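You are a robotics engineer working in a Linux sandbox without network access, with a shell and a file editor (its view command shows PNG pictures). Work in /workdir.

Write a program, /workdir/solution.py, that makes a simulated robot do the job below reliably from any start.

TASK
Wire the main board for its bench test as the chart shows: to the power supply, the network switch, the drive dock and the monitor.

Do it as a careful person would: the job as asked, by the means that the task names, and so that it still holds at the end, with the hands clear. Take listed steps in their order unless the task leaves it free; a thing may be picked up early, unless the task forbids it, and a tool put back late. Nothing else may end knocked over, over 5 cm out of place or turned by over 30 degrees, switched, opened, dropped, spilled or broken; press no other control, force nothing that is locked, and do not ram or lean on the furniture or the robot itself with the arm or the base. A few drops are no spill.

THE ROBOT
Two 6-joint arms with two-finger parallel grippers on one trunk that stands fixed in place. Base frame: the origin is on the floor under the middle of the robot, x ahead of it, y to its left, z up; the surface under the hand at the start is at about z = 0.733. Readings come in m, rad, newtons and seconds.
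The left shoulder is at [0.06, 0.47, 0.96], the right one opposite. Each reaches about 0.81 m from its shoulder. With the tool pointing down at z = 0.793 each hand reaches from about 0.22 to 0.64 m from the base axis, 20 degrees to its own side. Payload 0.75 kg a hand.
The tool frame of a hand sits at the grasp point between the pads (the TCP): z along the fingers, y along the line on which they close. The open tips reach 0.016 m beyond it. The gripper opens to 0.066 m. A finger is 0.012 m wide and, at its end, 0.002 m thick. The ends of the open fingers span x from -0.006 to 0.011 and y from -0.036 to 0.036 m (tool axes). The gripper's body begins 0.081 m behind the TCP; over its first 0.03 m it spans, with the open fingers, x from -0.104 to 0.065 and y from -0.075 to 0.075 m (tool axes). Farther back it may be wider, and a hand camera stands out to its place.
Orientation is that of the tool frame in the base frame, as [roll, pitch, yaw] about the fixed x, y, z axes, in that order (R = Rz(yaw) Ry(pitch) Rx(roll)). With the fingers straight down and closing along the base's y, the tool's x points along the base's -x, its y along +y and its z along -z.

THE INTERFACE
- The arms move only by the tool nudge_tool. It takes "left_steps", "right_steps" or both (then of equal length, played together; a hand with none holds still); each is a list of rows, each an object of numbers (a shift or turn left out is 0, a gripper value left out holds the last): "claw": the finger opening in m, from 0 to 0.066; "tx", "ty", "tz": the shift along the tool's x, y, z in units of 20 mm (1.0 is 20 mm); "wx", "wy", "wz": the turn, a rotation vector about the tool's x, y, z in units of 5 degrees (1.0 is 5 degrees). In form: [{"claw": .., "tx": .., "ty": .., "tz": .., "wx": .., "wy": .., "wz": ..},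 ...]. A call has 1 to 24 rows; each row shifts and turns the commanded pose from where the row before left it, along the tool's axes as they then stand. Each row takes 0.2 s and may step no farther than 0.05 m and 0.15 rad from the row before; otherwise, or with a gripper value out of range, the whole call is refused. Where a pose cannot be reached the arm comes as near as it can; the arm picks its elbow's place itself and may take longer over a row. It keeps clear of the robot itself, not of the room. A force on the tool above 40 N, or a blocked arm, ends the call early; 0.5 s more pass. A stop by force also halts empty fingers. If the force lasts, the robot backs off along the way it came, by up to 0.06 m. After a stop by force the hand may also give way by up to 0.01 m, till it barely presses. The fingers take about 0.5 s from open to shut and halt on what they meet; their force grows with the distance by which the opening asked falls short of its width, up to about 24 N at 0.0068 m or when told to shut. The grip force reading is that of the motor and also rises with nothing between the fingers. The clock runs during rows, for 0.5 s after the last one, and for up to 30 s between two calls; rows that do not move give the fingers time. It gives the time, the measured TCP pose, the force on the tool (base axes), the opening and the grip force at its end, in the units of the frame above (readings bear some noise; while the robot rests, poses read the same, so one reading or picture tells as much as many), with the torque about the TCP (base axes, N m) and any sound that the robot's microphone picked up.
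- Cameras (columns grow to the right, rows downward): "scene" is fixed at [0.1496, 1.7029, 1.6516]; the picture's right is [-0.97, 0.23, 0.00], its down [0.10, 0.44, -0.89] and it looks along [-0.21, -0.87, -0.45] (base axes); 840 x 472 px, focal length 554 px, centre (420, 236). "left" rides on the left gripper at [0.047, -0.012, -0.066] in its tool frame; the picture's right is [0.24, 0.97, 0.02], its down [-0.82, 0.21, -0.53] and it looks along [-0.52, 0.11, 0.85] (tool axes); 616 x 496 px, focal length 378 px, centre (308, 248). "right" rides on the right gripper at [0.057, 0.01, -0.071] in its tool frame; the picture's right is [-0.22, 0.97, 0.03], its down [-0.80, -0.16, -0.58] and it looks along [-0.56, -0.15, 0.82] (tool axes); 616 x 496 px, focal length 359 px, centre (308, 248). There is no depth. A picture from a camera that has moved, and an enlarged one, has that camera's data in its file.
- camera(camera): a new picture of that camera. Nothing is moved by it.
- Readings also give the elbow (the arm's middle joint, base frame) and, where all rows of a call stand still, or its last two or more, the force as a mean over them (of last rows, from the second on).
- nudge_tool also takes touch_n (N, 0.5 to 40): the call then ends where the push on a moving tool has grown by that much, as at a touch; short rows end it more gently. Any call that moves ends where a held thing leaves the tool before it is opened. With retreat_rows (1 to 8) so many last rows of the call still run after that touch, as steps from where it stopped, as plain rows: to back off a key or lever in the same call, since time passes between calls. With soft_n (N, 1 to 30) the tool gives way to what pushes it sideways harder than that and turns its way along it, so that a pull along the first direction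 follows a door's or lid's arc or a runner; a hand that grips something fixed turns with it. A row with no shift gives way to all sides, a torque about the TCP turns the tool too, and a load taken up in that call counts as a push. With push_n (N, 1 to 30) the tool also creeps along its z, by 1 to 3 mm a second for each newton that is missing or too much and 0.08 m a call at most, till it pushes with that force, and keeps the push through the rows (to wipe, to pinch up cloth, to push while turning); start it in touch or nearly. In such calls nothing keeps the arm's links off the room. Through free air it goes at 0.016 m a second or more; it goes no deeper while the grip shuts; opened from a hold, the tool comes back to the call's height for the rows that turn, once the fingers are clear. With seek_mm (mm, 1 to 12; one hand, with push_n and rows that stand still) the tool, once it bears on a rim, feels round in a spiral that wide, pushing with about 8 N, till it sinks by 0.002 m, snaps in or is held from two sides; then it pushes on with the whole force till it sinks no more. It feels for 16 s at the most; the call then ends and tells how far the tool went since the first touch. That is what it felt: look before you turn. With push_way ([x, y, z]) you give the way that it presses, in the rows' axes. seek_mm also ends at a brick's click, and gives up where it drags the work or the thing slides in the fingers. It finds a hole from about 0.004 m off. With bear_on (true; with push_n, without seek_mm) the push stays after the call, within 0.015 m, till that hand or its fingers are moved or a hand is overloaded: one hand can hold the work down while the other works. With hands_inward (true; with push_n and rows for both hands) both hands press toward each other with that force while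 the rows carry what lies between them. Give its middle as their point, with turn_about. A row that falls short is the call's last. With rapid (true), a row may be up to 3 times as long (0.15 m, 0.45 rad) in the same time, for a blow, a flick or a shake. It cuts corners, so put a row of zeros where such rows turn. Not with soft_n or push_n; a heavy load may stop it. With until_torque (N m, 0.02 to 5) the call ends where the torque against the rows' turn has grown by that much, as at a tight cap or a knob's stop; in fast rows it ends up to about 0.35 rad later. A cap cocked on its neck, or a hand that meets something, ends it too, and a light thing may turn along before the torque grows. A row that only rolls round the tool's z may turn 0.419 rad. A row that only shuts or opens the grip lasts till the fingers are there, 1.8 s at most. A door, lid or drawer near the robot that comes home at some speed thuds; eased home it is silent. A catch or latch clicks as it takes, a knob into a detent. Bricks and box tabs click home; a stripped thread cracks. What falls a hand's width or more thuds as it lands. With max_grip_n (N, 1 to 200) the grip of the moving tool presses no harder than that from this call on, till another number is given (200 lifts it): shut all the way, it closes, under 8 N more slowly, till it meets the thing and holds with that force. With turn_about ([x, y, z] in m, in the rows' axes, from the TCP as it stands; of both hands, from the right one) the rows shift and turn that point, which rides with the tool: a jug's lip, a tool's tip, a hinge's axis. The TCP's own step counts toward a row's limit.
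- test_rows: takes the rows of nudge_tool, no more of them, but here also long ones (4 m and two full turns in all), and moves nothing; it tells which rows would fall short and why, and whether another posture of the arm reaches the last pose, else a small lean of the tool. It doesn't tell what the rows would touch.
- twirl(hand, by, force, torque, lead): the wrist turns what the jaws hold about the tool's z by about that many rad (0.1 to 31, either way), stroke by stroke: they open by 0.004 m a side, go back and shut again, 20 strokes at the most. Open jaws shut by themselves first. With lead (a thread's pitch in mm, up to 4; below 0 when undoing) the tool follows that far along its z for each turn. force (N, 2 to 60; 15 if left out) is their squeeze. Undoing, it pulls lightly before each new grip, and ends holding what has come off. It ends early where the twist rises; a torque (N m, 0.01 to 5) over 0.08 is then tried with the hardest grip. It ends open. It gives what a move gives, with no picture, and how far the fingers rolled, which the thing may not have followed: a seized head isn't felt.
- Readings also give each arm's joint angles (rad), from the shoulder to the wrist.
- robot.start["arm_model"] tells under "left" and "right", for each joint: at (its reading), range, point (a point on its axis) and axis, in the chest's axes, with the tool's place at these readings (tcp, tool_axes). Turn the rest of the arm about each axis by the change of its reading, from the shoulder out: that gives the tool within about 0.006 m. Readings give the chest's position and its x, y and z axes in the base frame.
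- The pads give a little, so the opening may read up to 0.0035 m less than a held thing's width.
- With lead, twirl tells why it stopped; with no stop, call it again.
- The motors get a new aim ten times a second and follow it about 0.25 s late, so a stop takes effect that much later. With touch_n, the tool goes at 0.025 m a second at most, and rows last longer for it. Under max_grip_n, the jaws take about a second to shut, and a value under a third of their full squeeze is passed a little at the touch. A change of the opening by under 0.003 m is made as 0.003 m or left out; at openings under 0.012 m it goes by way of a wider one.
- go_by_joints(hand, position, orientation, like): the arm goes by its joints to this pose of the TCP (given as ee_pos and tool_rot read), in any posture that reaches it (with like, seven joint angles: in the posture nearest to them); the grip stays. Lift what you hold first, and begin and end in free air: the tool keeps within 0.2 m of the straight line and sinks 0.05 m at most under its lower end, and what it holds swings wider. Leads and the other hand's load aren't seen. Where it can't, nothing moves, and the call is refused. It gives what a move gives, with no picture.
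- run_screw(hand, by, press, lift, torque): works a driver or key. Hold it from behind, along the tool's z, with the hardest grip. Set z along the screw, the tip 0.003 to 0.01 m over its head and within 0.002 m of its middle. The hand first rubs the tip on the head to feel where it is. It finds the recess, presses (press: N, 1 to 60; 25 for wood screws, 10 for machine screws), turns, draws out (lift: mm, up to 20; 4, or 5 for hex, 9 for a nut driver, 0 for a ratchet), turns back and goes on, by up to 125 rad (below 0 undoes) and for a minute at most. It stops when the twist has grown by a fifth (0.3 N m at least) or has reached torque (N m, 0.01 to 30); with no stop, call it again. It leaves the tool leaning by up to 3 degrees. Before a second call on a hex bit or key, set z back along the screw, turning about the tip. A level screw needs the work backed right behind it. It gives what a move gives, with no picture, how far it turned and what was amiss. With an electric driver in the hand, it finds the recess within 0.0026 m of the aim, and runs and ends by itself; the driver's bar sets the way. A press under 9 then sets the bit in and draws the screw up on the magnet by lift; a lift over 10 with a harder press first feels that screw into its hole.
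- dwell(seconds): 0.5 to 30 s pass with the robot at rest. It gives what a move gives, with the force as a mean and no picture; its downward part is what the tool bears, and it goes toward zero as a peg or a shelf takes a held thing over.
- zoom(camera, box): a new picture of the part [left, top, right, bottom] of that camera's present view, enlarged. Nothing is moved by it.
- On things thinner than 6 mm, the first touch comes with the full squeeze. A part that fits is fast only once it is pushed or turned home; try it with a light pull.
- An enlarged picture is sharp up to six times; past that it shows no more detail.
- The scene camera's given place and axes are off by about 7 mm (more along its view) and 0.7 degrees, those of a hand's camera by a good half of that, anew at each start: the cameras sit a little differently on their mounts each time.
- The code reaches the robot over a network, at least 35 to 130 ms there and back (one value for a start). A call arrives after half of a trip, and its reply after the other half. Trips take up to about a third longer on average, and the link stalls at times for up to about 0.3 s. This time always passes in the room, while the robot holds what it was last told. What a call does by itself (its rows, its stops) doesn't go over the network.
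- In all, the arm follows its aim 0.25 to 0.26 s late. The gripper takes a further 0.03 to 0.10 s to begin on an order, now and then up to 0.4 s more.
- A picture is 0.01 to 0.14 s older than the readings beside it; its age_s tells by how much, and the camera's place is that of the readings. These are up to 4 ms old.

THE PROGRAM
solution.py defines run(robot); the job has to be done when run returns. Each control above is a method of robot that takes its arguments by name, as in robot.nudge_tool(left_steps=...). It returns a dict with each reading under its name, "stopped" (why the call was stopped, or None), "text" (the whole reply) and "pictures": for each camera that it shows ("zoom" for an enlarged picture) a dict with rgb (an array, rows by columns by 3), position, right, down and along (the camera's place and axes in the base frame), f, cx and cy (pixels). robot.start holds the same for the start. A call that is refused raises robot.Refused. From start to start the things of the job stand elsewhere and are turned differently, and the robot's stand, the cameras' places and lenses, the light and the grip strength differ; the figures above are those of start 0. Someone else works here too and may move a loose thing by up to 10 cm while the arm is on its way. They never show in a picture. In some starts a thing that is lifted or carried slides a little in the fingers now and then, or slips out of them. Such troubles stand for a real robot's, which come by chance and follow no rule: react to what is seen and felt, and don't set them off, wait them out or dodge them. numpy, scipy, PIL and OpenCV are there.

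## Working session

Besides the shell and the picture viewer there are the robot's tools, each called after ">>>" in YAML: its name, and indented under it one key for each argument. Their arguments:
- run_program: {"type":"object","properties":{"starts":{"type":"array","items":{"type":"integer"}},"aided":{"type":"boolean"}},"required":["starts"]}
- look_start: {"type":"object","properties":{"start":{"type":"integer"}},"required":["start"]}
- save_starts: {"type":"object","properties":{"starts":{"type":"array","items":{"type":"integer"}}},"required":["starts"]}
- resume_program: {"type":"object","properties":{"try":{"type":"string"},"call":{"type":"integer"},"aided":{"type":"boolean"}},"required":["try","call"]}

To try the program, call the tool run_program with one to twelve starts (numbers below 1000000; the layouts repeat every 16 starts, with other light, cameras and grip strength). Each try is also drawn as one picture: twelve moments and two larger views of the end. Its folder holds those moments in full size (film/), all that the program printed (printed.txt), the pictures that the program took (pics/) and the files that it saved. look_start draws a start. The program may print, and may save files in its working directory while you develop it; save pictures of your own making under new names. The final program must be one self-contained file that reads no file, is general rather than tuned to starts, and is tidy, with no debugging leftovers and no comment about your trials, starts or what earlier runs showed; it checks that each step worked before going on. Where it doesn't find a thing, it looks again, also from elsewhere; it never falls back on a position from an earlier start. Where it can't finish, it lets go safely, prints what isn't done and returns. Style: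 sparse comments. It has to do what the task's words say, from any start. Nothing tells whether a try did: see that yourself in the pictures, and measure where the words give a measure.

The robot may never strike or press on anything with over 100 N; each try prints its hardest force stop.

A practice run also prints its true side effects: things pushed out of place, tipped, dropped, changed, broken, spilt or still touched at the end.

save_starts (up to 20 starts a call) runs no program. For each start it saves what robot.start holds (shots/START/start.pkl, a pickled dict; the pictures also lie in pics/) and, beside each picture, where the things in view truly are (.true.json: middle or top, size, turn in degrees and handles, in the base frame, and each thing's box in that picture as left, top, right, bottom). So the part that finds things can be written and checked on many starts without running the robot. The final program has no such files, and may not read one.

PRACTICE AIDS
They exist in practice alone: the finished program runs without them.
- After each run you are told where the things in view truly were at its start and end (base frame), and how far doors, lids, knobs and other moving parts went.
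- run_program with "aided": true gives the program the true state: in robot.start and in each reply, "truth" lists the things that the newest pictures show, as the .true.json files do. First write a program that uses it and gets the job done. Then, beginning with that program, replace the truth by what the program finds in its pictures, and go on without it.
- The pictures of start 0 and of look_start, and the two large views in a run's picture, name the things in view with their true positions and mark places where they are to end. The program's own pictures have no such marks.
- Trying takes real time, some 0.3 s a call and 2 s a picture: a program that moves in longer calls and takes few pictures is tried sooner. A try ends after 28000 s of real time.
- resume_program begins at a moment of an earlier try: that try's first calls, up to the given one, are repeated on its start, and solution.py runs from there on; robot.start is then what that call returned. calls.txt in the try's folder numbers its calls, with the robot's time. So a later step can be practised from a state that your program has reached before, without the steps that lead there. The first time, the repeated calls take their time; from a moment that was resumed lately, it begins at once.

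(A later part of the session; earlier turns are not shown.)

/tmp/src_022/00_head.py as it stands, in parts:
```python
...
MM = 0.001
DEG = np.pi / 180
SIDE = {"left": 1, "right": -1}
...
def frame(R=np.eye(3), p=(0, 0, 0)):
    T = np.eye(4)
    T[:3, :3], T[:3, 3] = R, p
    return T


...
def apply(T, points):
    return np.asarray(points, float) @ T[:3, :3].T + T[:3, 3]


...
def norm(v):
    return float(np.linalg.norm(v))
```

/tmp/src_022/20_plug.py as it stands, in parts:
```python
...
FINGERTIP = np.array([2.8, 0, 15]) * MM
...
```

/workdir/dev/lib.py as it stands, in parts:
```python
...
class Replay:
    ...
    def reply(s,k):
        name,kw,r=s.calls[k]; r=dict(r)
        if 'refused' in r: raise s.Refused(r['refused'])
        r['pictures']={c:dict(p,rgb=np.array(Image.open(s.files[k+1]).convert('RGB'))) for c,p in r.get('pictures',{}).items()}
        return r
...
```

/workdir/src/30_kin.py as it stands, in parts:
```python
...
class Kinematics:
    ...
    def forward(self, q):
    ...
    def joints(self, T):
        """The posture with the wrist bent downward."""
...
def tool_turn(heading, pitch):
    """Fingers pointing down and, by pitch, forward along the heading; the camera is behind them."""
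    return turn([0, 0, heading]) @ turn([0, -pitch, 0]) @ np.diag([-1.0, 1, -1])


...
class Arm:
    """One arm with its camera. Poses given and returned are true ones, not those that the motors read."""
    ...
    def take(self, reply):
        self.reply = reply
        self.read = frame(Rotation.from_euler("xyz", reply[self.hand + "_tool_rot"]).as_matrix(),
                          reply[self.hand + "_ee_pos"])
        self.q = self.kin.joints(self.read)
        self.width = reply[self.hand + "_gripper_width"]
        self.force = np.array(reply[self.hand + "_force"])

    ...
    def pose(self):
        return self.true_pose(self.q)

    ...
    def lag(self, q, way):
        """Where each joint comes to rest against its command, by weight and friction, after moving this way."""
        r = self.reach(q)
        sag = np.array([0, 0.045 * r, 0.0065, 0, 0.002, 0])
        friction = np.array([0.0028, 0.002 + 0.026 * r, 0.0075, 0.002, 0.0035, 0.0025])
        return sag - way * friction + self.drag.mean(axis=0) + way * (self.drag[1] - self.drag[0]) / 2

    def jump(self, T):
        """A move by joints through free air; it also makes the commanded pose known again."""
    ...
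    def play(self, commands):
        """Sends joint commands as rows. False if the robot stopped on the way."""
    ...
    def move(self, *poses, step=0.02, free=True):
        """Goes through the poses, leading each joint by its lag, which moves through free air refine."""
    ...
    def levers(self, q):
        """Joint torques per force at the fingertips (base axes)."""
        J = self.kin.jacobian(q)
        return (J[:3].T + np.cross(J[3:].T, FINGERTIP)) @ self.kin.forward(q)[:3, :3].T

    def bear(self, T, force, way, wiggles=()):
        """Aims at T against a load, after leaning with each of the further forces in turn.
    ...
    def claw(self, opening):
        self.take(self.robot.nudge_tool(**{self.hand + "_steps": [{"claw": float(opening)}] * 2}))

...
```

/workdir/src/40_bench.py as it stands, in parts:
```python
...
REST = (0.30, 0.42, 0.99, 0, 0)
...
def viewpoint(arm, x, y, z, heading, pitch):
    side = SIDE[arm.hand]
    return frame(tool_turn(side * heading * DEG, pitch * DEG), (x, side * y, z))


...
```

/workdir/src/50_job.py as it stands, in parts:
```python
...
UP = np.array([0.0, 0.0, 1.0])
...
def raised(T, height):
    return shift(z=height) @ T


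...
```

```bash
cd /workdir && cat src/20_plug.py; cat dev/build.sh; cat dev/lib.py
```

```text
# ---------------------------------------------------------------- plugs and fingers

# Weights on log R, G, B that rise on a plug, and how far below the plug's own value its edge lies.
TINT = {
    "red": ((1, -1, 0), 0.2, 0.8),
    "yellow": ((0.3, 0.7, -1), 0.35, 0.8),
    "blue": ((-1, 0, 1.25), 0.17, 0.47),
    "white": ((2.2, 0, -1.2), 0.3, 0.7),
}
RELIEF = (10, 4.12, 3.0)
OPEN = 0.066
FINGERTIP = np.array([2.8, 0, 15]) * MM
FINGER_END = np.array([(-10.5, 2.3, -10), (-2.2, 0, 15), (7.8, 0, 15), (7.8, 1.5, 15), (11.8, 10.4, -5)]) * MM


def middle_of(plug):
    return apply(plug, (-15 * MM, 0, 0))


def ring(x, radius, n=36):
    a = np.linspace(0, 2 * np.pi, n, endpoint=False)
    return np.c_[np.full(n, x), radius * np.cos(a), radius * np.sin(a)]


@functools.cache
def plug_parts(colour):
    """Convex point clouds of a plug's body, its strain relief and its metal tip."""
    length, width, height = CHART[colour].body
    arc = np.linspace(0, np.pi / 2, 5)
    if colour == "red":
        body = np.vstack([ring(x + sign * 0.9 * (np.sin(a) - 1), width / 2 + 0.9 * (np.cos(a) - 1))
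                          for x, sign in ((0, 1), (-length, -1)) for a in arc])
    else:
        corner = np.array([(np.sin(a), np.cos(a) * np.cos(b), np.cos(a) * np.sin(b)) for a in arc for b in arc])
        corner = 2 * (corner - 1) + np.array([length, width, height]) / 2
        body = np.vstack([corner * (x, y, z) for x in (1, -1) for y in (1, -1) for z in (1, -1)])
        body[:, 0] -= length / 2
    relief = np.vstack([ring(-length, RELIEF[1]), ring(-length - RELIEF[0], RELIEF[2])])
    y, z = np.divide(CHART[colour].hole, 2) - 0.5
    return body * MM, relief * MM, np.array(list(itertools.product((0, CHART[colour].tip), (-y, y), (-z, z)))) * MM


def along_path(points, spacing):
    """Evenly spaced points on a polyline, with the direction at each."""
    run = np.r_[0, np.cumsum(np.linalg.norm(np.diff(points, axis=0), axis=1))]
    at = np.arange(spacing / 2, run[-1], spacing)
    k = np.searchsorted(run, at) - 1
    way = (points[k + 1] - points[k]) / (run[k + 1] - run[k])[:, None]
    return points[k] + way * (at - run[k])[:, None], way


def normals_of(view, T, points, way):
    d = view.project(T, points + 0.1 * MM * way) - view.project(T, points)
    return np.c_[d[:, 1], -d[:, 0]] / (np.linalg.norm(d, axis=1, keepdims=True) + 1e-12)


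def plug_outline(view, colour, T):
    """Points on the plug's outline and their outward normals in the picture."""
    clouds = plug_parts(colour)
    pixels = [view.project(T, cloud).astype(np.float32) for cloud in clouds]
    hulls = [cv2.convexHull(uv, returnPoints=False)[:, 0] for uv in pixels]
    margin = 0.8 * MM * view.f / max(T[2, 3], 0.02)
    points, normals = [], []
    for k in (0, 1):
        p, way = along_path(clouds[k][np.r_[hulls[k], hulls[k][0]]], MM)
        free = abs(way[:, 0]) >= 0.9 * k
        for other, gap in [(1 - k, margin), (2, 0)][:1 + (colour == "white")]:
            hull = pixels[other][hulls[other]]
            free &= [cv2.pointPolygonTest(hull, tuple(uv), True) < -gap for uv in view.project(T, p)]
        points.append(p[free])
        normals.append(normals_of(view, T, p, way)[free])
    return np.vstack(points), np.vstack(normals)


def sample(image, uv):
    uv = np.asarray(uv, np.float32)
    return cv2.remap(image, uv[..., 0], uv[..., 1], cv2.INTER_LINEAR, borderMode=cv2.BORDER_REPLICATE)


def find_edges(view, field, uv, normals, reach, sharp=None):
    """Where the field falls along each normal, in pixels from uv, and whether it does."""
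    t = np.arange(-round(reach) - 6, round(reach) + 7)
    rays = uv[:, None] + t[:, None] * normals[:, None]
    profile = sample(field, rays)
    fall = (profile[:, :-4] - profile[:, 4:]) * (0.5 + 0.5 * profile[:, :-4])
    j = (fall[:, 4:-4] * (1 - 0.5 * (t[6:-6] / (reach + 1)) ** 2)).argmax(axis=1) + 4
    rows = np.arange(len(uv))
    found = (fall[rows, j] > 0.22) & view.inside(uv, 3)
    if sharp is not None:
        colours = sample(sharp, rays)
        fall = np.linalg.norm(colours[:, 1:-3] - colours[:, 3:-1], axis=2)
        j = j - 2 + fall[rows[:, None], j[:, None] + np.arange(-2, 3)].argmax(axis=1)
    return t[j + 2] + vertex(fall[rows, j - 1], fall[rows, j], fall[rows, j + 1]), found


def ramp(value, zero, one):
    return np.clip((value - zero) / (one - zero), 0, 1)


def behind_fingers(mount, opening, points):
    """Which of these points, given in the camera's axes, the fingers hide."""
    lens, points = mount[:3, 3], apply(mount, points)
    z = np.arange(14.8, -50, -2)[:, None] * MM
    share = (z - lens[2]) / (points[:, 2] - lens[2])
    rays = (points - lens)[:, :2] + (0, 0.7 * MM * np.sign(lens[1]))
    x, y = np.moveaxis(lens[:2] + share[..., None] * rays, -1, 0) / MM
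    up, out = 15 - z / MM, abs(y) - opening / 2 / MM
    inside = (x > -2.2 - 0.33 * up) & (x < 8.2 + 0.2 * up) & (out > 0.1 * up) & (out < 1.8 + 0.445 * up)
    return (inside & (share > 0) & (share < 1)).any(axis=0)


def plug_field(view, colour, T):
    """1 where the picture has the colour of the plug that is thought to be at T, else 0."""
    weights, near, far = TINT[colour]
    logs = np.log(blur(view.rgb, 0.8) + (100 if colour == "red" else 15))
    tint = logs @ np.float32(weights)
    length, _, height = CHART[colour].body
    spots = np.array([[(-x * length, y, height / 2) for x in np.linspace(0.2, 0.85, 8)] for y in (-3, 0, 3)])
    uv = view.project(T, spots * MM)
    own = np.percentile(sample(tint, uv), 30 if colour == "red" else 60)
    unit = {"red": max(0.33, own), "yellow": max(1, own / 1.1)}.get(colour, 1)
    if colour == "white":
        rear = view.project(T, np.array([[(-length, y, z) for y in (-8, -6, 6, 8)] for z in (0, 3)]) * MM)
        top, back = uv.mean(axis=(0, 1)), rear.mean(axis=(0, 1))
        rearward = ramp(np.indices(tint.shape[::-1]).T @ (back - top), top @ (back - top), back @ (back - top))
        own = own + rearward * np.clip(np.median(sample(tint, rear)) + 0.15 - own, -0.6, 0)
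    field = ramp(tint, own - far * unit, own - near * unit)
    if colour == "white":
        warmth = logs[..., 0] - logs[..., 2]
        field *= ramp(warmth - np.median(sample(warmth, uv)), 0.5, 0.25)
    return field.astype(np.float32)


def fit_plug(view, colour, guess, slack, scale=None, reach=3, rear_only=False, gripped=False, mask=0):
    """Pose of a plug in the camera (nominal scale) and the share of its outline that was found.

    With the true scale given, what the fingers hide is left out. Reflections spoil the outline, too: that
    of the front near a socket, and that of a round plug between the fingers.
    """
    T = guess
    sharp = blur(view.rgb, 0.7)
    for stage, span in enumerate((reach, reach, reach * 0.7, 1.5, 1.5, 1.0, 0.7, 0.7)):
        if T[2, 3] < 0.03:
            return guess, 0.0
        if stage in (0, 3):
            field = np.maximum(plug_field(view, colour, T), mask if colour == "white" else 0)
        per_mm = view.f * MM / T[2, 3]
        points, normals = plug_outline(view, colour, T)
        x = points[:, 0] / MM
        spoilt = rear_only & (x > -11) | (gripped and colour == "red") & (abs(x + 17) < 8)
        enough = 0.7 * np.sum(~spoilt)
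        if scale:
            spoilt |= behind_fingers(view.arm.mount, view.opening, apply(T, points) * scale)
        points, normals = points[~spoilt], normals[~spoilt]
        error, found = find_edges(view, field, view.project(T, points), normals, max(2.5, span * per_mm),
                                  sharp if stage > 3 else None)
        J = np.einsum("nk,nkj->nj", normals, view.jacobian(T, points))
        T = robust_step(J[found], error[found], max(0.6, 0.2 * span * per_mm), T, guess, slack)
    return T, np.sum(found & (abs(error) < max(1.0, 0.3 * per_mm))) / max(len(points), enough)


def colour_masks(view, mat):
    """Soft masks of the four lead colours, judged against the colour of the mat."""
    r, g, b = np.moveaxis(np.log(blur(view.rgb, 0.8) + 12) - np.log(mat + 12), 2, 0)
    warm, green = r - b, g - (r + b) / 2
    masks = {
        "red": np.minimum(ramp(r - g, 0.45, 0.75), ramp(green, -0.05, -0.2)),
        "yellow": np.minimum(ramp(g - b, 0.5, 0.8), ramp(r - g, -0.1, 0.05)),
        "blue": np.minimum(ramp(warm, -0.2, -0.45), ramp(b, -0.9, -0.6)),
        "white": np.min([ramp(r + 1.2 * warm, 0.35, 0.65), ramp(warm, 0.02, 0.1), ramp(warm, 0.7, 0.55),
                         ramp(r, -0.1, 0.1)], axis=0),
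    }
    return {colour: mask.astype(np.float32) for colour, mask in masks.items()}


def best_cover(view, colour, mask, poses):
    """Of these poses, each shifted about on the table, the one whose outline suits the mask, with its score."""
    steps = np.arange(-12, 13, 2) * MM
    shifts = np.array([(x, y, 0) for x in steps for y in steps]) @ view.pose[:3, :3]
    best = (-1, None)
    for T in poses:
        points, normals = plug_outline(view, colour, T)
        uv = view.project(np.eye(4), apply(T, points)[::2] + shifts[:, None])
        out = normals[::2] * 2 * MM * view.f / T[2, 3]
        score = (sample(mask, uv - out) - 0.8 * sample(mask, uv + out)).mean(axis=1)
        if score.max() > best[0]:
            best = (score.max(), frame(p=shifts[score.argmax()]) @ T)
    return best


def foot_of(colour, plug, scale=1.0):
    return apply(plug, np.vstack(plug_parts(colour)) * scale)[:, 2].min()


def fit_tilted(view, camera, table_z, colour, mask, near, scale=None):
    """Fits a plug that is seen about where near is, but which its lead may have lifted or rolled."""
    ray, poses = middle_of(near) - camera[:3, 3], []
    rolls = (0,) if colour == "red" else (0, 22, -22)
    for swing, pitch, roll in itertools.product(range(-36, 37, 12), (0, 12, 24), rolls):
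        T = frame(turn([0, pitch * DEG, 0]) @ turn([roll * DEG, 0, 0])) @ shift(15 * MM)
        spot = camera[:3, 3] + ray * (table_z - foot_of(colour, T) - camera[2, 3]) / ray[2]
        poses.append(inv(camera) @ upright(spot, heading_of(near) + swing * DEG) @ T)
    T = best_cover(view, colour, mask, poses)[1]
    return fit_plug(view, colour, T, (3, 3, 1.5, 0.1 if colour == "red" else 8, 6, 8), scale, mask=mask)


def lying_plugs(view, camera, table_z, colour, mask, allowed, tilted):
    """World poses (nominal scale) of the plugs of one colour that lie on the table, with their quality."""
    length, width, height = CHART[colour].body
    z = table_z + height / 2 * MM
    corner = camera[:2, 3] + 0.2 * camera[:2, 2] - 0.3
    to_camera = inv(camera)
    H = view.K @ np.c_[to_camera[:3, :2] * MM, apply(to_camera, (*corner, z))]
    top = cv2.warpPerspective(mask, H, (600, 600), flags=cv2.INTER_LINEAR | cv2.WARP_INVERSE_MAP)
    thick = cv2.distanceTransform((top > 0.5).astype(np.uint8), cv2.DIST_L2, 5)
    thickest = cv2.dilate(thick, np.ones((15, 15)))
    rows, columns = np.nonzero((thick > 0.33 * width) & (thick > thickest - 1) & (thickest < 20))
    spots = np.c_[corner + np.c_[columns, rows] * MM, np.full(len(rows), z)][np.argsort(-thick[rows, columns])]
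    spots = spots[allowed(spots) & (apply(to_camera, spots)[:, 2] > 0.06)]
    plugs = []
    for _ in range(12):
        if not len(spots):
            break
        poses = [to_camera @ upright(spots[0], a * DEG) @ shift(length / 2 * MM) for a in range(0, 360, 10)]
        score, T = best_cover(view, colour, mask, poses)
        spots = spots[np.linalg.norm(spots - spots[0], axis=1) > 0.014]
        if score < 0.4:
            continue
        T, quality = fit_plug(view, colour, T, (5, 5, 0.5, 1.5, 1, 8), mask=mask)
        if quality < 0.8 and tilted:
            other, better = fit_tilted(view, camera, table_z, colour, mask, camera @ T)
            if better > quality + 0.08:
                T, quality = other, better - 0.08
        if quality > 0.45 or score > 0.55:
            plug = camera @ T
            local = apply(inv(plug), spots) / MM
            spots = spots[(abs(local[:, 0] + length / 2 + 4) > length / 2 + 8) | (abs(local[:, 1]) > width / 2 + 3)]
            plugs.append((plug, quality))
    return plugs


def fit_fingers(view, bright, guess, opening):
    """Pose of the tool in the camera, from the dark fingertips in front of the brightest background seen."""
    field = ramp(np.log(blur(bright, 0.8) + 15), np.log(55), np.log(135)).astype(np.float32)
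    path = FINGER_END + (0, opening / 2, 0)
    points, way = (np.vstack(part) for part in zip(along_path(path[::-1], MM), along_path(path * (1, -1, 1), MM)))
    normals = -normals_of(view, guess, points, way)
    steps = np.arange(-9, 9.1, 1) * MM
    shifts = np.array([(x, y, z) for x in steps for y in steps for z in steps[::3]])
    uv = view.project(np.eye(4), apply(guess, points) + shifts[:, None])
    score = (sample(field, uv + 4 * normals) - sample(field, uv - 4 * normals)).mean(axis=1)
    T = frame(p=shifts[score.argmax()]) @ guess
    for span in (8, 6, 4, 3, 3):
        error, found = find_edges(view, 1 - field, view.project(T, points), normals, span, np.dstack([bright] * 2))
        J = np.einsum("nk,nkj->nj", normals, view.jacobian(T, points))
        T = robust_step(J[found], error[found], 0.25 * span, T, guess, (3, 3, 3, 0.1, 0.1, 0.1))
    return T, float(np.mean(found & (abs(error) < 1.5)))
#!/bin/bash
# build.sh [experiment]  -> debug build ; build.sh final
cd /workdir
if [ "$1" = final ]; then cat src/*.py | grep -v '#D$' > solution.py
else cat src/*.py $1 dev/debug.py > solution.py; fi
python3 -m py_compile solution.py && wc -l solution.py
import glob,pickle,sys,time
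for f in sorted(glob.glob('/workdir/src/*.py')): exec(compile(open(f).read(),f,'exec'))
from show import grid,picfiles
np.set_printoptions(precision=3, suppress=True, linewidth=200)
NAMES={'bench power supply':'supply','network switch':'switch','drive dock':'dock','test monitor':'monitor','main board test rig':'board'}
def truth_of(L):
    D={};PL={}
    for e in L:
        T=e[4]
        if isinstance(T,dict): T=T['things']
        for t in T or []:
            if t['name'] in NAMES: D[NAMES[t['name']]]=t
            if t['name'].endswith('plug'): PL[tuple(t['centre'])]=t
    return D,list(PL.values())
def plot(series,out='v/a.png',W=1400,H=130):
    ims=[]
    for name,curves in series:
        im=np.full((H,W,3),255,np.uint8); curves=[np.asarray(c,float) for c in curves]
        lo=min(c.min() for c in curves); hi=max(c.max() for c in curves)+1e-9
        Y=lambda v:(H-8-(v-lo)/(hi-lo)*(H-16))
        if lo<0<hi: cv2.line(im,(0,int(Y(0))),(W,int(Y(0))),(200,200,200))
        for c,col in zip(curves,[(200,0,0),(0,0,220),(0,150,0),(200,120,0)]):
            pts=np.c_[np.linspace(2,W-2,len(c)),Y(c)].astype(np.int32); cv2.polylines(im,[pts],False,col,1,cv2.LINE_AA)
            for p in pts: cv2.circle(im,tuple(p),2,col,-1)
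        cv2.putText(im,f'{name} {lo:.2f}..{hi:.2f}',(5,14),0,.45,(0,0,0)); im[-1]=0
        ims.append(im)
    grid(ims,1,out)
def read_pose(r,h): return frame(Rotation.from_euler('xyz',r[h+'_tool_rot']).as_matrix(),r[h+'_ee_pos'])
from PIL import Image
import os
if 'run' not in globals(): run=None
exec(open('/workdir/dev/debug.py').read())
class Replay:
    offline=True
    class Refused(Exception): pass
    class End(BaseException): pass
    def __init__(s,d,stop=None):
        s.d=d; s.start,s.calls,s.trace=pickle.load(open(d+'/log.pkl','rb')); s.files=picfiles(d); s.k=0; s.stop=stop or len(s.calls)
    def reply(s,k):
        name,kw,r=s.calls[k]; r=dict(r)
        if 'refused' in r: raise s.Refused(r['refused'])
        r['pictures']={c:dict(p,rgb=np.array(Image.open(s.files[k+1]).convert('RGB'))) for c,p in r.get('pictures',{}).items()}
        return r
    def __getattr__(s,name):
        def call(**kw):
            if s.k>=s.stop or s.calls[s.k][0]!=name: raise s.End(s.k)
            s.k+=1; return s.reply(s.k-1)
        return call
    def truth(s,k):
        for j in range(k-1,-1,-1):
            t=s.calls[j][2].get('truth')
            if t: return t['things'] if isinstance(t,dict) else t
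LAY=pickle.load(open('/workdir/dev/lay.pkl','rb'))
def surveyed(d):
    R=Replay(d); B=Bench(R); B.survey(); return R,B
def view_at(R,B,k):
    name,kw,_=R.calls[k-1]; arm=B.arms[kw['camera']=='right']
    return arm.picture(R.reply(k-1),'zoom' if name=='zoom' else kw['camera'])
def flip(im): return np.ascontiguousarray(np.clip(im,0,255).astype(np.uint8)[::-1,::-1])
def joint_log(R,hand):
    """call number, commanded q, actual q, force, number of rows"""
    arm=Arm(R,hand); cmd=None; out=[]
    for k,(n,kw,r) in enumerate(R.calls):
        if 'refused' in r: continue
        if n=='go_by_joints' and kw['hand']==hand: cmd=frame(Rotation.from_euler('xyz',kw['orientation']).as_matrix(),kw['position'])
        elif n=='nudge_tool' and hand+'_steps' in kw and cmd is not None:
            for row in kw[hand+'_steps']: cmd=moved(cmd,np.array([row.get(a,0) for a in('tx','ty','tz','wx','wy','wz')])*np.repeat([.02,5*DEG],3))
        else: continue
        if r.get('stopped'): cmd=None; continue
        arm.take(r); out.append((k+1,arm.kin.joints(cmd),arm.q,arm.force,len(kw.get(hand+'_steps',[])),np.array(r[hand+'_wrist_torque'])))
    return arm,out
def job_of(d):
    R=Replay('/workdir/runs/'+d); f=f'/tmp/J{d.replace("start","")}.pkl'; J=Job(R)
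    if not os.path.exists(f):
        J.survey(); J.find_mat(); pickle.dump(([a.errors for a in J.arms],J.table,J.scale,J.panels,J.mat,J.mat_half),open(f,'wb'))
    (J.arms[0].errors,J.arms[1].errors),J.table,J.scale,J.panels,J.mat,J.mat_half=pickle.load(open(f,'rb'))
    return R,J
def width_at(R,a,k): return [c[2][a.hand+'_gripper_width'] for c in R.calls[:k] if a.hand+'_gripper_width' in c[2]][-1]
```

```bash
cd /workdir && cat dev/t.py; cat dev/debug.py; cat dev/pu.py; ls runs | tail -20
```

```text
exec(open('lib.py').read())
np.set_printoptions(precision=2)
for d,h in (('024_start37','right'),('024_start38','left')):
    R=Replay('/workdir/runs/'+d); arm,L=joint_log(R,h)
    D=[]
    for k,qc,q,F,n,M in L:
        if abs(qc-q).max()>.2 or norm(M)>.7: continue
        T=arm.kin.forward(q); J=arm.kin.jacobian(q); Jb=np.vstack([T[:3,:3]@J[:3],T[:3,:3]@J[3:]])
        qr=np.delete(R.calls[k-1][2][h+'_joint angles'],2)
        D.append((Jb,qc-q,np.r_[F,M],q,k,qr-q,(arm.kin.forward(qc)-T)[:3,3]))
    Jb,dq,W,q,ks,dr,off=(np.array([x[i] for x in D]) for i in range(7))
    print(d,h,'q read - mine',abs(dr).max(0).round(3))
    g1=np.cos(arm.kin.upper_zero-q[:,1]); g2=np.sin(q[:,1]+q[:,2]); gz=Jb[:,2]; one=np.ones(len(q))
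    for name,n in (('3 joints',3),('6 joints',6)):
      for lam in (0,.02,.05,.1):
        Jp=Jb[:,:3,:n]; P=np.linalg.inv(Jp@Jp.transpose(0,2,1)+lam**2*np.eye(3))@Jp
        cols=[P[:,:,j]*dq[:,j:j+1] for j in range(n)]+[P[:,:,j]*f[:,None] for j,f in [(1,g1),(1,g2),(1,gz[:,1]),(2,g2),(2,gz[:,2]),(1,one),(2,one)]+[(j,gz[:,j]) for j in range(3,min(n,5))]]
        A=np.stack(cols,2).reshape(-1,len(cols)); c=np.linalg.lstsq(A,-W[:,:3].ravel(),rcond=None)[0]; print('  ',name,lam,c[:n].round(),c[n:].round(1),np.std(A@c+W[:,:3].ravel()).round(2))

# ======== development only
import pickle, traceback, time
np.set_printoptions(precision=2, suppress=True, linewidth=200)
TRACE = []
NOTES = []
class Tap:
    def __init__(s, robot):
        s.robot = robot; s.start = robot.start; s.Refused = robot.Refused; s.calls = []
    def __getattr__(s, name):
        def call(**kw):
            try:
                r = getattr(s.robot, name)(**kw)
            except s.Refused as e:
                s.calls.append((name, kw, {'refused': str(e)})); note('REFUSED', name, e); raise
            s.calls.append((name, kw, {k: ({c: {a: b for a, b in p.items() if a != 'rgb'} for c, p in v.items()} if k == 'pictures' else v) for k, v in r.items()}))
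            extra = [l for l in r['text'].split('\n') if l.strip() and not l.startswith(('time', 'left_', 'right_', 'chest', 'stops so far')) and 'joints allow' not in l] if name not in ('camera', 'zoom') else []
            if extra: note('  !', ' | '.join(extra)[:150])
            return r
        return call
TAP = None
def note(*a):
    NOTES.append('%d ' % (len(TAP.calls) if TAP else 0) + ' '.join('%.2f' % x if isinstance(x, (float, np.floating)) else str(x) for x in a))
def mmdeg(d): return np.r_[d[:3] / MM, d[3:] / DEG].round(1)
def xyh(T): return '(%.0f %.0f %.1f h%.1f)' % (*(T[:3, 3] / MM), heading_of(T) / DEG)
_run = run
def run(robot):
    global TAP
    TAP = Tap(robot); t0 = time.process_time()
    try:
        _run(TAP)
    except Exception:
        note(traceback.format_exc()); print(traceback.format_exc()[-600:])
    finally:
        note('cpu', time.process_time() - t0)
        if type(robot).__name__ != 'Replay':
            pickle.dump((robot.start, TAP.calls, TRACE), open('log.pkl', 'wb'))
            open('notes.txt', 'w').write('\n'.join(NOTES) + '\n')
# push log with the true plug against the true device: RUN from to [every]
import pickle,sys,re,numpy as np
d=f'/workdir/runs/{sys.argv[1]}'; st,calls,tr=pickle.load(open(d+'/log.pkl','rb')); a,b=map(int,sys.argv[2:4]); ev=int(sys.argv[4]) if len(sys.argv)>4 else 1
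n=0
for l in open(d+'/notes.txt'):
    l=' '.join(l.split()).replace('[ ','[').replace(' ]',']'); w=l.split()
    if len(w)<2 or not w[0].isdigit(): continue
    k=int(w[0])
    if w[1]=='=====' and k<=b: name,col=w[-2:]
    if not a<=k<=b: continue
    if w[1] in('f','pull'):
        n+=1
        if n%ev: continue
        g=re.findall(r'\[([^\]]*)\]',l); T=calls[k-1][2].get('truth') or []; h=calls[k-1][1]['camera']; p=calls[k-2][2][h+'_ee_pos']
        P=[t for t in T if t['name']==col+' plug']; D=[t for t in T if name in t['name']]
        t=min(P,key=lambda t:np.linalg.norm(np.subtract(t['centre'],p))) if P else None
        tt=''
        if t:
            yaw,tilt=t['yaw'],t['tilt']
            if yaw>0: yaw-=180; tilt=180-tilt
            tt='| z%.0f p%d'%(t['centre'][2]*1e3,tilt-90)+(' y%.0f'%(yaw-D[0]['yaw']) if D else '')
        print(k,w[2]+('w' if len(calls[k-2][1][h+'_steps'])>4 else ''),f'[{g[0]}] [{g[1]}] [%s]'%' '.join('%.0f'%float(x) for x in g[2].split()),'s'+w[-3][:-1],tt)
    elif w[1] in('!','SETBACK'): print(l[:60])
018_start2
018_start3
018_start4
018_start5
018_start7
018_start8
019_start4
020_start4
021_start4
022_start4
022_start8
023_start4
024_start32
024_start33
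024_start34
024_start35
024_start37
024_start38
024_start39
024_start40
```

```bash
cd /workdir && python3 dev/s.py 024_start32 024_start33 024_start34 024_start35 024_start37 024_start38 024_start39 024_start40 | cut -c1-220
```

```text
## 024_start32
36 supply-red L25/0.7 f:13x8N d0.5 dev[10 2 0]
121 monitor-white R20/0.0 f:13x18N d0.3 dev[4 1 -0]
188 switch-yellow L20/0.0 f:17x17N d-0.7 dev[14 -6 -1]
258 clear-dock-blue R20/3.1>
285 board-blue R20/0.1 hold:21 line:7 f:35x20N d0.1 dev[18 2 6] pull:17x15N d-0.1 dev[-22 -2 -1]
463 board-yellow @468 the plug lies where it cannot be taken
468 board-yellow @478 the plug lies where it cannot be taken
478 board-yellow @487 the plug lies where it cannot be taken
487 board-yellow @496 the plug lies where it cannot be taken
496 board-yellow @505 the plug lies where it cannot be taken
505 clear-board-yellow @509 the plug lies where it cannot be taken
509 clear-board-yellow @513 the plug lies where it cannot be taken
513 clear-board-yellow @517 the plug lies where it cannot be taken
517 board-red L30/2.0 @578 a lead is caught
587 board-red L30/1.9 @644 a lead is caught
654 board-red L30/2.0 @711 a lead is caught !: left hand out of reach, approached as far as left hand out of reach, approached as far as left hand out of reach, approached as far as
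721 clear-board-white R15/2.8>
749 dock-blue R20/0.0 f:12x14N d0.3 dev[16 16 -9]
820 board-white R15/0.1 hold:19 f:20x10N d-0.3 dev[2 1 8] pull:13x10N d-1.4 dev[-21 0 -0]
957 board-red L45/3.1 @981 the plug is not seen in the fingers
987 board-red L45/3.1 @1013 the plug is not seen in the fingers
1042 clear-board-red R25/7.0>
1072 board-yellow @1082 the plug lies where it cannot be taken
1082 board-yellow @1091 the plug lies where it cannot be taken
1091 board-red L30/2.0 @1153 a lead is caught
1163 board-red L0/10.5 hold:20 f:32x20N d0.7 dev[9 2 -11] @1314 the plug did not go home
1347 board-yellow R45/7.9 @1362 the plug is no longer where it was seen
1363 board-yellow R45/7.4 @1384 the plug is no longer where it was seen
1385 board-red i:0.98/-5.5 L25/2.9 hold:21 f:13x17N d0.9 dev[18 -1 -15]
1482 PLUGGED 7 dict_values([1, 1, 1, 1, 9, 8, 1, 1])
ysw 1.00 -1.2 | rsu 1.00 0.2 | wmo 0.97 0.2 | bdo 0.88 -0. | wbo 0.97 -1. | bbo 0.77 -0.4 | rbo 0.97 -0.6 | ysw 1.00 -1.2 | rsu 1.00 -0.2
## 024_start33
36 board-yellow R35/2.5 f:23x14N d-5.8 dev[14 7 -4] @112 the plug did not go home
115 board-yellow i:0.99/-5. L45/4.8 hold:20 f:15x13N d-4.1 dev[30 -12 4] !: hold lost @185 the plug did not go home
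188 board-yellow i:0.99/-3.6 R40/2.2 f:21x39N d-1.2 dev[30 -11 4] pull:32x16N d-1.6 dev[-19 -2 5]
313 switch-yellow L20/0.0 f:16x16N d0.3 dev[30 -20 11]
389 board-blue R20/0.1 hold:21 line:15 f:55x9N d-7.7 dev[-18 -1 5] @581 the plug met the rim of its socket
591 board-blue R20/0.1 hold:21 line:5 f:41x21N d-0.1 dev[11 4 14] pull:14x9N d-0.3 dev[-27 1 5]
776 board-red L30/0.8 hold:20 f:20x17N d1.2 dev[-24 2 4]
906 supply-red L30/0.4 f:78x28N d7.1 dev[77 -65 36] pull:19x10N d6.6 dev[29 -13 9]
1171 monitor-white R20/2.0 f:15x14N d0.3 dev[18 1 0]
1245 clear-board-white R15/2.4>
1272 dock-blue R20/0.0 f:19x20N d0.5 dev[6 4 0]
1352 board-white R20/0.0 hold:21 f:34x24N d0.5 dev[8 1 16]
1530 PLUGGED 8 dict_values([3, 1, 2, 1, 1, 1, 1, 1])
wmo 0.95 0.2 | bdo 0.93 0.3 | wbo 1.00 -0.4 | bbo 0.80 -0.6 | ybo 0.99 -1.5 | rbo 0.97 -0.2 | ysw 1.00 0.1 | rsu 1.00 -0.
## 024_start34
36 board-yellow L25/0.2 hold:20 line:8 f:21x9N d0.1 dev[5 -2 -0] !: snap hold lost pull:17x17N d-0.3 dev[-19 4 2]
187 switch-yellow L20/0.0 f:19x23N d0.1 dev[16 -5 2]
266 board-blue R30/1.5 hold:21 line:7 f:74x29N d-1.1 dev[9 16 2] !: hold lost stopped in row 3 (right hand): the force on  stopped in row 4 (right hand): the force on  @494 the plug did not go home
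502 board-blue @516 the board was not found
516 board-blue @528 the board was not found
528 dock-blue R20/0.0 line:6 f:22x25N d0.3 dev[3 -0 0]
620 board-red L20/0.0 @673 the board is no longer where it was
680 board-red @693 the board was not found
693 board-red @705 the board was not found
705 supply-red lk:4 L25/0.7 f:87x22N d4.6 dev[93 -60 39] pull:19x9N d4.3 dev[26 -11 10]
994 monitor-white R25/1.5 f:14x16N d0.1 dev[3 1 -0]
1080 board-blue @1093 the board was not found
1093 board-blue @1105 the board was not found
1105 board-red @1117 the board was not found
1117 board-red @1129 the board was not found
1129 clear-board-blue lk:2 R15/1.8> @1140 the plug is no longer where it was seen
1141 clear-board-blue lk:2 R30/1.7> @1152 the plug is no longer where it was seen
1153 clear-board-blue lk:2 R15/1.9> @1164 the plug is no longer where it was seen
1165 board-white R25/0.7 @1222 the board is no longer where it was
1228 board-white @1241 the board was not found
1241 board-white @1253 the board was not found
1253 board-white @1265 the board was not found
1265 board-white @1277 the board was not found
1301 board-blue @1313 the board was not found
1313 board-red @1325 the board was not found
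1325 board-blue @1337 the board was not found
1337 board-red @1349 the board was not found
1349 board-white @1361 the board was not found
1361 board-white @1373 the board was not found
1397 board-blue @1409 the board was not found
1409 board-blue @1421 the board was not found
1421 board-red @1433 the board was not found
1433 board-red @1445 the board was not found
1445 board-white @1457 the board was not found
1457 board-white @1469 the board was not found
1495 PLUGGED 5 dict_values([1, 1, 9, 1, 9, 1, 1, 9])
rsu 0.98 -1.9 | wmo 0.96 0.2 | bdo 1.00 0.3 | ysw 1.00 0.1 | rsu 1.00 -1.8 | wmo 0.93 0.2 | bdo 1.00 0.4 | ysw 0.99 0.1 | rsu 1.00 -1.9
## 024_start35
70 board-yellow L20/0.0 hold:20 f:20x16N d0.2 dev[21 -2 -6] pull:21x15N d-0.3 dev[-24 1 0]
209 switch-yellow L20/0.0 f:16x24N d-0.6 dev[11 -5 1]
281 board-blue R30/0.8 hold:21 f:47x36N d2.5 dev[29 24 -5] !: hold lost snap pull:18x10N d2.1 dev[-22 -2 -4]
473 monitor-white lk:2 R20/0.8 f:19x13N d0.1 dev[23 7 -4]
567 board-red L20/0.0 hold:21 f:28x20N d4.8 dev[9 -4 -15]
722 supply-red L10/2.3 f:16x2N d-4.4 dev[35 3 1] @825 the supply is out of sight
828 supply-red @836 the plug lies where it cannot be taken
836 supply-red lk:2 L35/14.0 @849 the plug is no longer where it was seen
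850 supply-red L40/15.9 @862 the plug is no longer where it was seen
862 supply-red L45/20.3 @874 the plug is no longer where it was seen
875 clear-board-white R25/4.7>
907 dock-blue R20/0.0 f:23x24N d0.8 dev[36 3 -1]
988 board-white @993 the plug lies where it cannot be taken
993 board-white @1000 the plug lies where it cannot be taken
1000 board-white @1007 the plug lies where it cannot be taken
1007 board-white @1014 the plug lies where it cannot be taken
1014 board-white @1021 the plug lies where it cannot be taken
1042 supply-red lk:3 @1053 the plug lies where it cannot be taken
1053 board-white @1060 the plug lies where it cannot be taken
1060 supply-red @1067 the plug lies where it cannot be taken
1067 board-white @1074 the plug lies where it cannot be taken
1094 supply-red L30/6.3 line:6 f:30x29N d6.3 dev[76 -22 6] pull:16x3N d6. dev[26 2 -3]
1277 board-white @1284 the plug lies where it cannot be taken
1284 board-white @1291 the plug lies where it cannot be taken
1317 PLUGGED 7 dict_values([1, 1, 1, 1, 1, 8, 1, 9])
rbo 1.00 0. | ysw 1.00 0. | wmo 0.99 0.3 | bdo 0.84 -0.2 | bbo 0.86 -0.9 | ybo 0.97 -0.9 | rbo 1.00 -0.1 | ysw 1.00 0.2 | rsu 1.00 0.4
## 024_start37
36 board-yellow L20/0.1 hold:21 f:25x23N d1.2 dev[21 -3 -7]
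156 switch-yellow L20/0.0 line:6 f:15x20N d0.3 dev[1 -2 0]
230 board-red L10/0.6 hold:19 f:22x32N d9.6 dev[20 -2 -7]
359 supply-red L20/1.0 line:5 f:19x15N d-2.6 dev[15 8 1]
470 monitor-white R20/0.0 line:5 f:13x19N d0.6 dev[2 0 -0]
551 board-blue R35/2.1 hold:20 line:6 f:40x40N d-3.6 dev[21 -2 -6] !: hold lost @730 the plug did not go home
733 board-blue i:0.81/-2.7 R30/0.5 hold:21 f:25x34N d0.5 dev[21 -2 -6] !: hold lost snap pull:20x17N d0. dev[-14 -5 -12]
867 dock-blue R25/0.1 f:14x16N d-0.1 dev[9 4 -3]
935 board-white R20/0.0 hold:20 line:8 f:42x20N d-0.8 dev[12 -11 -1]
1137 PLUGGED 8 dict_values([1, 1, 1, 1, 1, 2, 1, 1])
wmo 0.96 0.1 | bdo 0.83 0. | wbo 1.00 -1.3 | bbo 0.77 -0.9 | ybo 0.99 -0.1 | rbo 0.97 -0.2 | ysw 1.00 0.1 | rsu 1.00 0.4
## 024_start38
36 switch-yellow L20/0.0 f:24x26N d-0. dev[25 -7 3]
123 board-blue R20/0.4 hold:21 f:24x22N d0.5 dev[14 1 5] pull:21x12N d0.1 dev[-27 1 -3]
285 board-yellow L35/3.1 hold:20 f:18x21N d-1.1 dev[-23 1 -4]
383 board-red L15/0.7 hold:21 f:11x10N d0.9 dev[-21 2 -5]
473 supply-red L25/0.5 f:69x24N d1.7 dev[60 -48 28] pull:13x11N d-0.6 dev[27 -16 9]
700 monitor-white R20/3.2 f:18x19N d0.3 dev[3 0 0]
782 clear-board-white R10/4.8>
809 dock-blue R20/0.0 f:22x20N d0.5 dev[21 0 2]
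895 board-white R10/0.6 hold:20 f:31x22N d0.7 dev[14 -4 9]
1080 PLUGGED 8 dict_values([1, 1, 1, 1, 1, 1, 1, 1])
wmo 1.00 0. | bdo 0.77 -0.2 | bbo 0.77 -0.4 | ybo 0.97 -1. | rbo 0.92 -0. | ysw 1.00 0.5 | rsu 1.00 -1.1
## 024_start39
36 board-blue R40/3.3 hold:20 f:25x19N d-0.3 dev[10 5 3] pull:19x17N d-0.7 dev[-16 -4 1]
190 dock-blue R20/0.0 f:26x22N d0.6 dev[56 0 2] pull:8x3N d0.3 dev[28 -12 4]
304 supply-red L25/1.3 f:58x29N d0.8 dev[53 54 -30] pull:14x8N d-0.4 dev[27 35 -17]
519 switch-yellow L20/0.0 f:23x21N d0.5 dev[32 15 -9]
619 board-white R20/0.0 hold:21 line:13 f:55x24N d0.8 dev[7 -7 9] !: snap stopped in row 3 (right hand): the force on 
836 monitor-white R25/0.5 f:13x15N d0.2 dev[5 2 -0]
912 board-yellow L35/2.5 hold:20 f:21x23N d-0.3 dev[17 -8 3] pull:14x11N d-0.9 dev[-19 1 6]
1076 board-red L20/0.0 hold:19 f:19x15N d1.3 dev[-9 4 3]
1225 PLUGGED 8 dict_values([1, 1, 1, 1, 1, 1, 1, 1])
wmo 0.97 0.2 | bdo 0.88 -0.8 | wbo 0.96 -0.2 | bbo 0.99 -0.5 | ybo 0.90 -0.5 | rbo 0.97 0.5 | ysw 1.00 0.5 | rsu 1.00 -0.1
## 024_start40
36 board-yellow L20/0.0 hold:18 f:21x19N d-0.2 dev[26 -4 -10] pull:20x13N d-0.5 dev[-24 2 -2]
180 switch-yellow L20/0.0 f:26x18N d0.4 dev[46 12 -10] pull:7x5N d0.1 dev[30 4 -5]
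288 board-blue L30/0.4 hold:18 f:22x21N d1.2 dev[-20 -1 -3]
405 dock-blue R40/1.8 f:21x16N d-0.1 dev[3 -1 1]
488 board-red L10/0.4 hold:19 f:19x10N d-1.7 dev[8 -2 -15] @592 the plug did not go home
598 board-red i:1.00/-4.1 L20/0.0 hold:19 f:12x21N d1. dev[14 -4 -18] pull:19x9N d0.7 dev[-26 1 -2]
703 supply-red L15/1.9 f:24x3N d-4.7 dev[23 20 -1] @814 the supply is out of sight
817 supply-red i:1.00/-3.9 L15/3.2 f:29x18N d0.3 dev[63 22 -12] pull:11x5N d0.2 dev[28 19 -8]
914 board-white R40/7.1 hold:20 line:6 f:39x18N d-1.2 dev[-4 2 6]
1100 monitor-white R25/0.1 f:16x14N d-0. dev[4 2 -1]
1205 PLUGGED 8 dict_values([1, 1, 1, 1, 2, 2, 1, 1])
wmo 1.00 0.1 | bdo 0.99 0.1 | wbo 0.99 -1.2 | bbo 0.99 -0.4 | ybo 0.97 -0.8 | rbo 0.95 -0.4 | ysw 1.00 -0.3 | rsu 1.00 0.1
```

```bash
cd /workdir && cp -r src /tmp/src_024 && cat > dev/x2.py <<'EOF'

def run(robot):
    arms=[Arm(robot,h) for h in SIDE]; arms[0].other,arms[1].other=arms[::-1]
    arm=arms[0]
    arms[1].jump(viewpoint(arms[1],*REST))
    T0=frame(tool_turn(0,10*DEG),(0.27,0.02,0.80))
    arm.jump(T0); arm.claw(0)
    for F in ((4,1.9),(8,3.7),(12,5.6),(16,7.5),(-8,-3.7),(4,-8.6),(7,-15)):
        arm.jump(T0)
        T=raised(T0,-0.05); arm.move(T); force=0
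        for _ in range(16):
            h=arm.pose[2,3]-T[2,3]-0.004
            more=arm.bear(raised(T,h),-force*UP,-UP)
            if more is None or force+more>26: break
            force=max(0,force+more)
        q=arm.q.copy(); lv=arm.levers(q)
        C=1/np.array([65.,250,250,45,100,40])
        base=q-arm.lag(q,0)+C*(lv@(0,0,-26)); arm.play([base]*2); f0=arm.force; q0=arm.q.copy()
        c=q-arm.lag(q,0)+C*(lv@(*F,-26))
        ok=arm.play([c]*4)
        print(F,ok,'off',round(norm((arm.command-arm.read)[:3,3])/MM),'F',f0,arm.force,'M',arm.reply['left_wrist_torque'],'tip',(apply(arm.read,FINGERTIP)-apply(arm.kin.forward(q0),FINGERTIP))/MM)
        print('   dcmd',(c-base)*1e3,'dq',(arm.q-q0)*1e3,'K',lv@(f0-arm.force)/((c-base)-(arm.q-q0)))
        arm.take(robot.dwell(seconds=0.5)); print('   dwell',arm.force)
        arm.play([c]); print('   next call',arm.force)
        arm.play([(base+c)/2,arm.kin.joints(raised(T0,0.01))+(c-base)/2])
EOF
dev/build.sh dev/x2.py
```

```text
1948 solution.py
```

>>> run_program:
  starts: [0]
  aided: true

```text
start 0: the program ran to its end; ended at 105 s after 113 calls; force stops 5, the hardest at 47 N; side effects: none; picture: runs/025_start0/film.png
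truly, at the start (base frame, m): red lead middle [0.308, 0.162, 0.735]; red plug middle [0.397, 0.229, 0.74], turned -92.0 degrees; red plug middle [0.442, 0.159, 0.74], turned -63.0 degrees; yellow lead middle [0.392, 0.048, 0.737]; yellow plug middle [0.519, 0.085, 0.74], turned -100.0 degrees; yellow plug middle [0.496, 0.054, 0.74], turned -83.0 degrees; blue lead middle [0.301, -0.038, 0.737]; blue plug middle [0.414, -0.027, 0.74], turned -118.0 degrees; blue plug middle [0.407, -0.128, 0.739], turned -117.0 degrees; white lead middle [0.362, -0.32, 0.736]; white plug middle [0.494, -0.302, 0.74], turned -92.0 degrees; white plug middle [0.457, -0.39, 0.74], turned -108.0 degrees; drive dock middle [0.594, -0.279, 0.794], turned -87.0 degrees; test monitor middle [0.59, -0.427, 0.833], turned -95.0 degrees; main board test rig middle [0.588, -0.082, 0.76], turned -90.0 degrees; network switch middle [0.626, 0.112, 0.77], turned -92.0 degrees
truly, at the end (base frame, m): red lead middle [0.308, 0.162, 0.735]; red plug middle [0.397, 0.229, 0.74], turned -92.0 degrees; red plug middle [0.442, 0.159, 0.74], turned -63.0 degrees; yellow lead middle [0.393, 0.048, 0.737]; yellow plug middle [0.519, 0.085, 0.74], turned -100.0 degrees; yellow plug middle [0.496, 0.054, 0.74], turned -82.0 degrees; blue lead middle [0.302, -0.034, 0.737]; blue plug middle [0.414, -0.027, 0.74], turned -118.0 degrees; blue plug middle [0.407, -0.128, 0.739], turned -119.0 degrees; white lead middle [0.362, -0.32, 0.736]; white plug middle [0.494, -0.302, 0.74], turned -92.0 degrees; white plug middle [0.457, -0.39, 0.74], turned -108.0 degrees; main board test rig middle [0.588, -0.082, 0.76], turned -90.0 degrees; test monitor middle [0.59, -0.427, 0.833], turned -95.0 degrees;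 network switch middle [0.626, 0.112, 0.77], turned -92.0 degrees; drive dock middle [0.594, -0.279, 0.794], turned -87.0 degrees
(4, 1.9) True off 30 F [ 2.4 -5.6 22.7] [-2.6 -8.5 25.8] M [0.07, 0.14, -0.05] tip [ 0.2  -0.31  0.  ]
   dcmd [-33.97   0.31   0.55 -15.02   2.19  -0.13] dq [-0.31  0.44 -0.91  0.42 -0.57 -0.67] K [    85.27 -13928.22    775.62     50.73    149.18    -15.34]
   dwell [-1.8 -7.7 25.6]
   next call [-2.1 -7.7 25.4]
(8, 3.7) True off 44 F [ 0.8 -0.1 30.6] [-10.7  -3.   27. ] M [-0.35, 0.27, -0.04] tip [ 0.12 -0.6   0.1 ]
   dcmd [-67.38   0.51   0.9  -30.2    3.98  -0.26] dq [ 0.64  1.23 -2.84 -1.03  1.46  1.05] K [  85.12 2917.75 -391.36   66.98   14.76    6.26]
   dwell [-10.1  -3.3  27.6]
   next call [-10.   -2.8  27.2]
(12, 5.6) True off 61 F [-1.4  3.7 27.1] [-13.5  -9.2  27.8] M [-0.29, 0.41, 0.0] tip [ 0.68 -0.82  0.2 ]
   dcmd [-101.62    0.8     1.41  -45.07    6.21   -0.39] dq [ 1.31  1.43 -3.05 -6.33  0.45  9.39] K [   79.57 -3335.82   726.66    59.14   373.55     3.7 ]
   dwell [-13.5  -9.3  28.5]
   next call [-14.1 -10.2  27.9]
(16, 7.5) False off 14 F [ 0.8  0.8 28.9] [-0.9  2.1  0.7] M [-0.05, 0.04, 0.05] tip [-0.45 -0.42  0.1 ]
   dcmd [-135.66    1.11    1.95  -60.01    8.48   -0.53] dq [ 2.37 -0.16  0.39 -4.12 -0.7   9.07] K [     3.58 -11399.58  -4907.29     17.      -65.92     -0.41]
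   dwell [-1.5  1.4  1.2]
   next call [-16.  -10.9  28.6]
(-8, -3.7) False off 14 F [-1.2  0.8 29.1] [ 4.4 -2.6 28.1] M [0.29, 0.09, -0.07] tip [-0.    0.08  0.  ]
   dcmd [67.4  -0.51 -0.91 30.13 -4.07  0.26] dq [-0.25 -0.82  1.72  0.19 -2.07 -0.23] K [  26.75 2211.06 -701.36   23.55 -481.68  -19.41]
   dwell [ 3.8 -2.4 28.2]
   next call [ 3.3 -3.3 28.2]
(4, -8.6) True off 13 F [-0.2 -1.7 27.8] [-2.9  6.3 27. ] M [0.29, 0.24, 0.01] tip [-0.13 -0.99 -0.1 ]
   dcmd [  0.18  -8.6  -15.21  -6.38 -19.88   0.6 ] dq [-0.8  -0.35  0.92  4.46 -6.08 -3.72] K [484.79 280.55 222.32  12.24 131.1    5.19]
   dwell [-4.   6.9 27.1]
   next call [-2.1  6.  26.6]
(7, -15) True off 8 F [ 1.4 -2.3 32. ] [-7.1 16.7 27.6] M [0.38, 0.35, 0.05] tip [-0.57 -1.69 -0.1 ]
   dcmd [ -0.15 -15.   -26.53 -11.76 -34.64   1.05] dq [ 2.17  0.33  0.07 -0.92 -6.49  1.83] K [-65.93 450.32 354.47  67.27 156.49 -67.41]
   dwell [-7.7 16.6 27.2]
   next call [-7.5 17.9 27.7]
```

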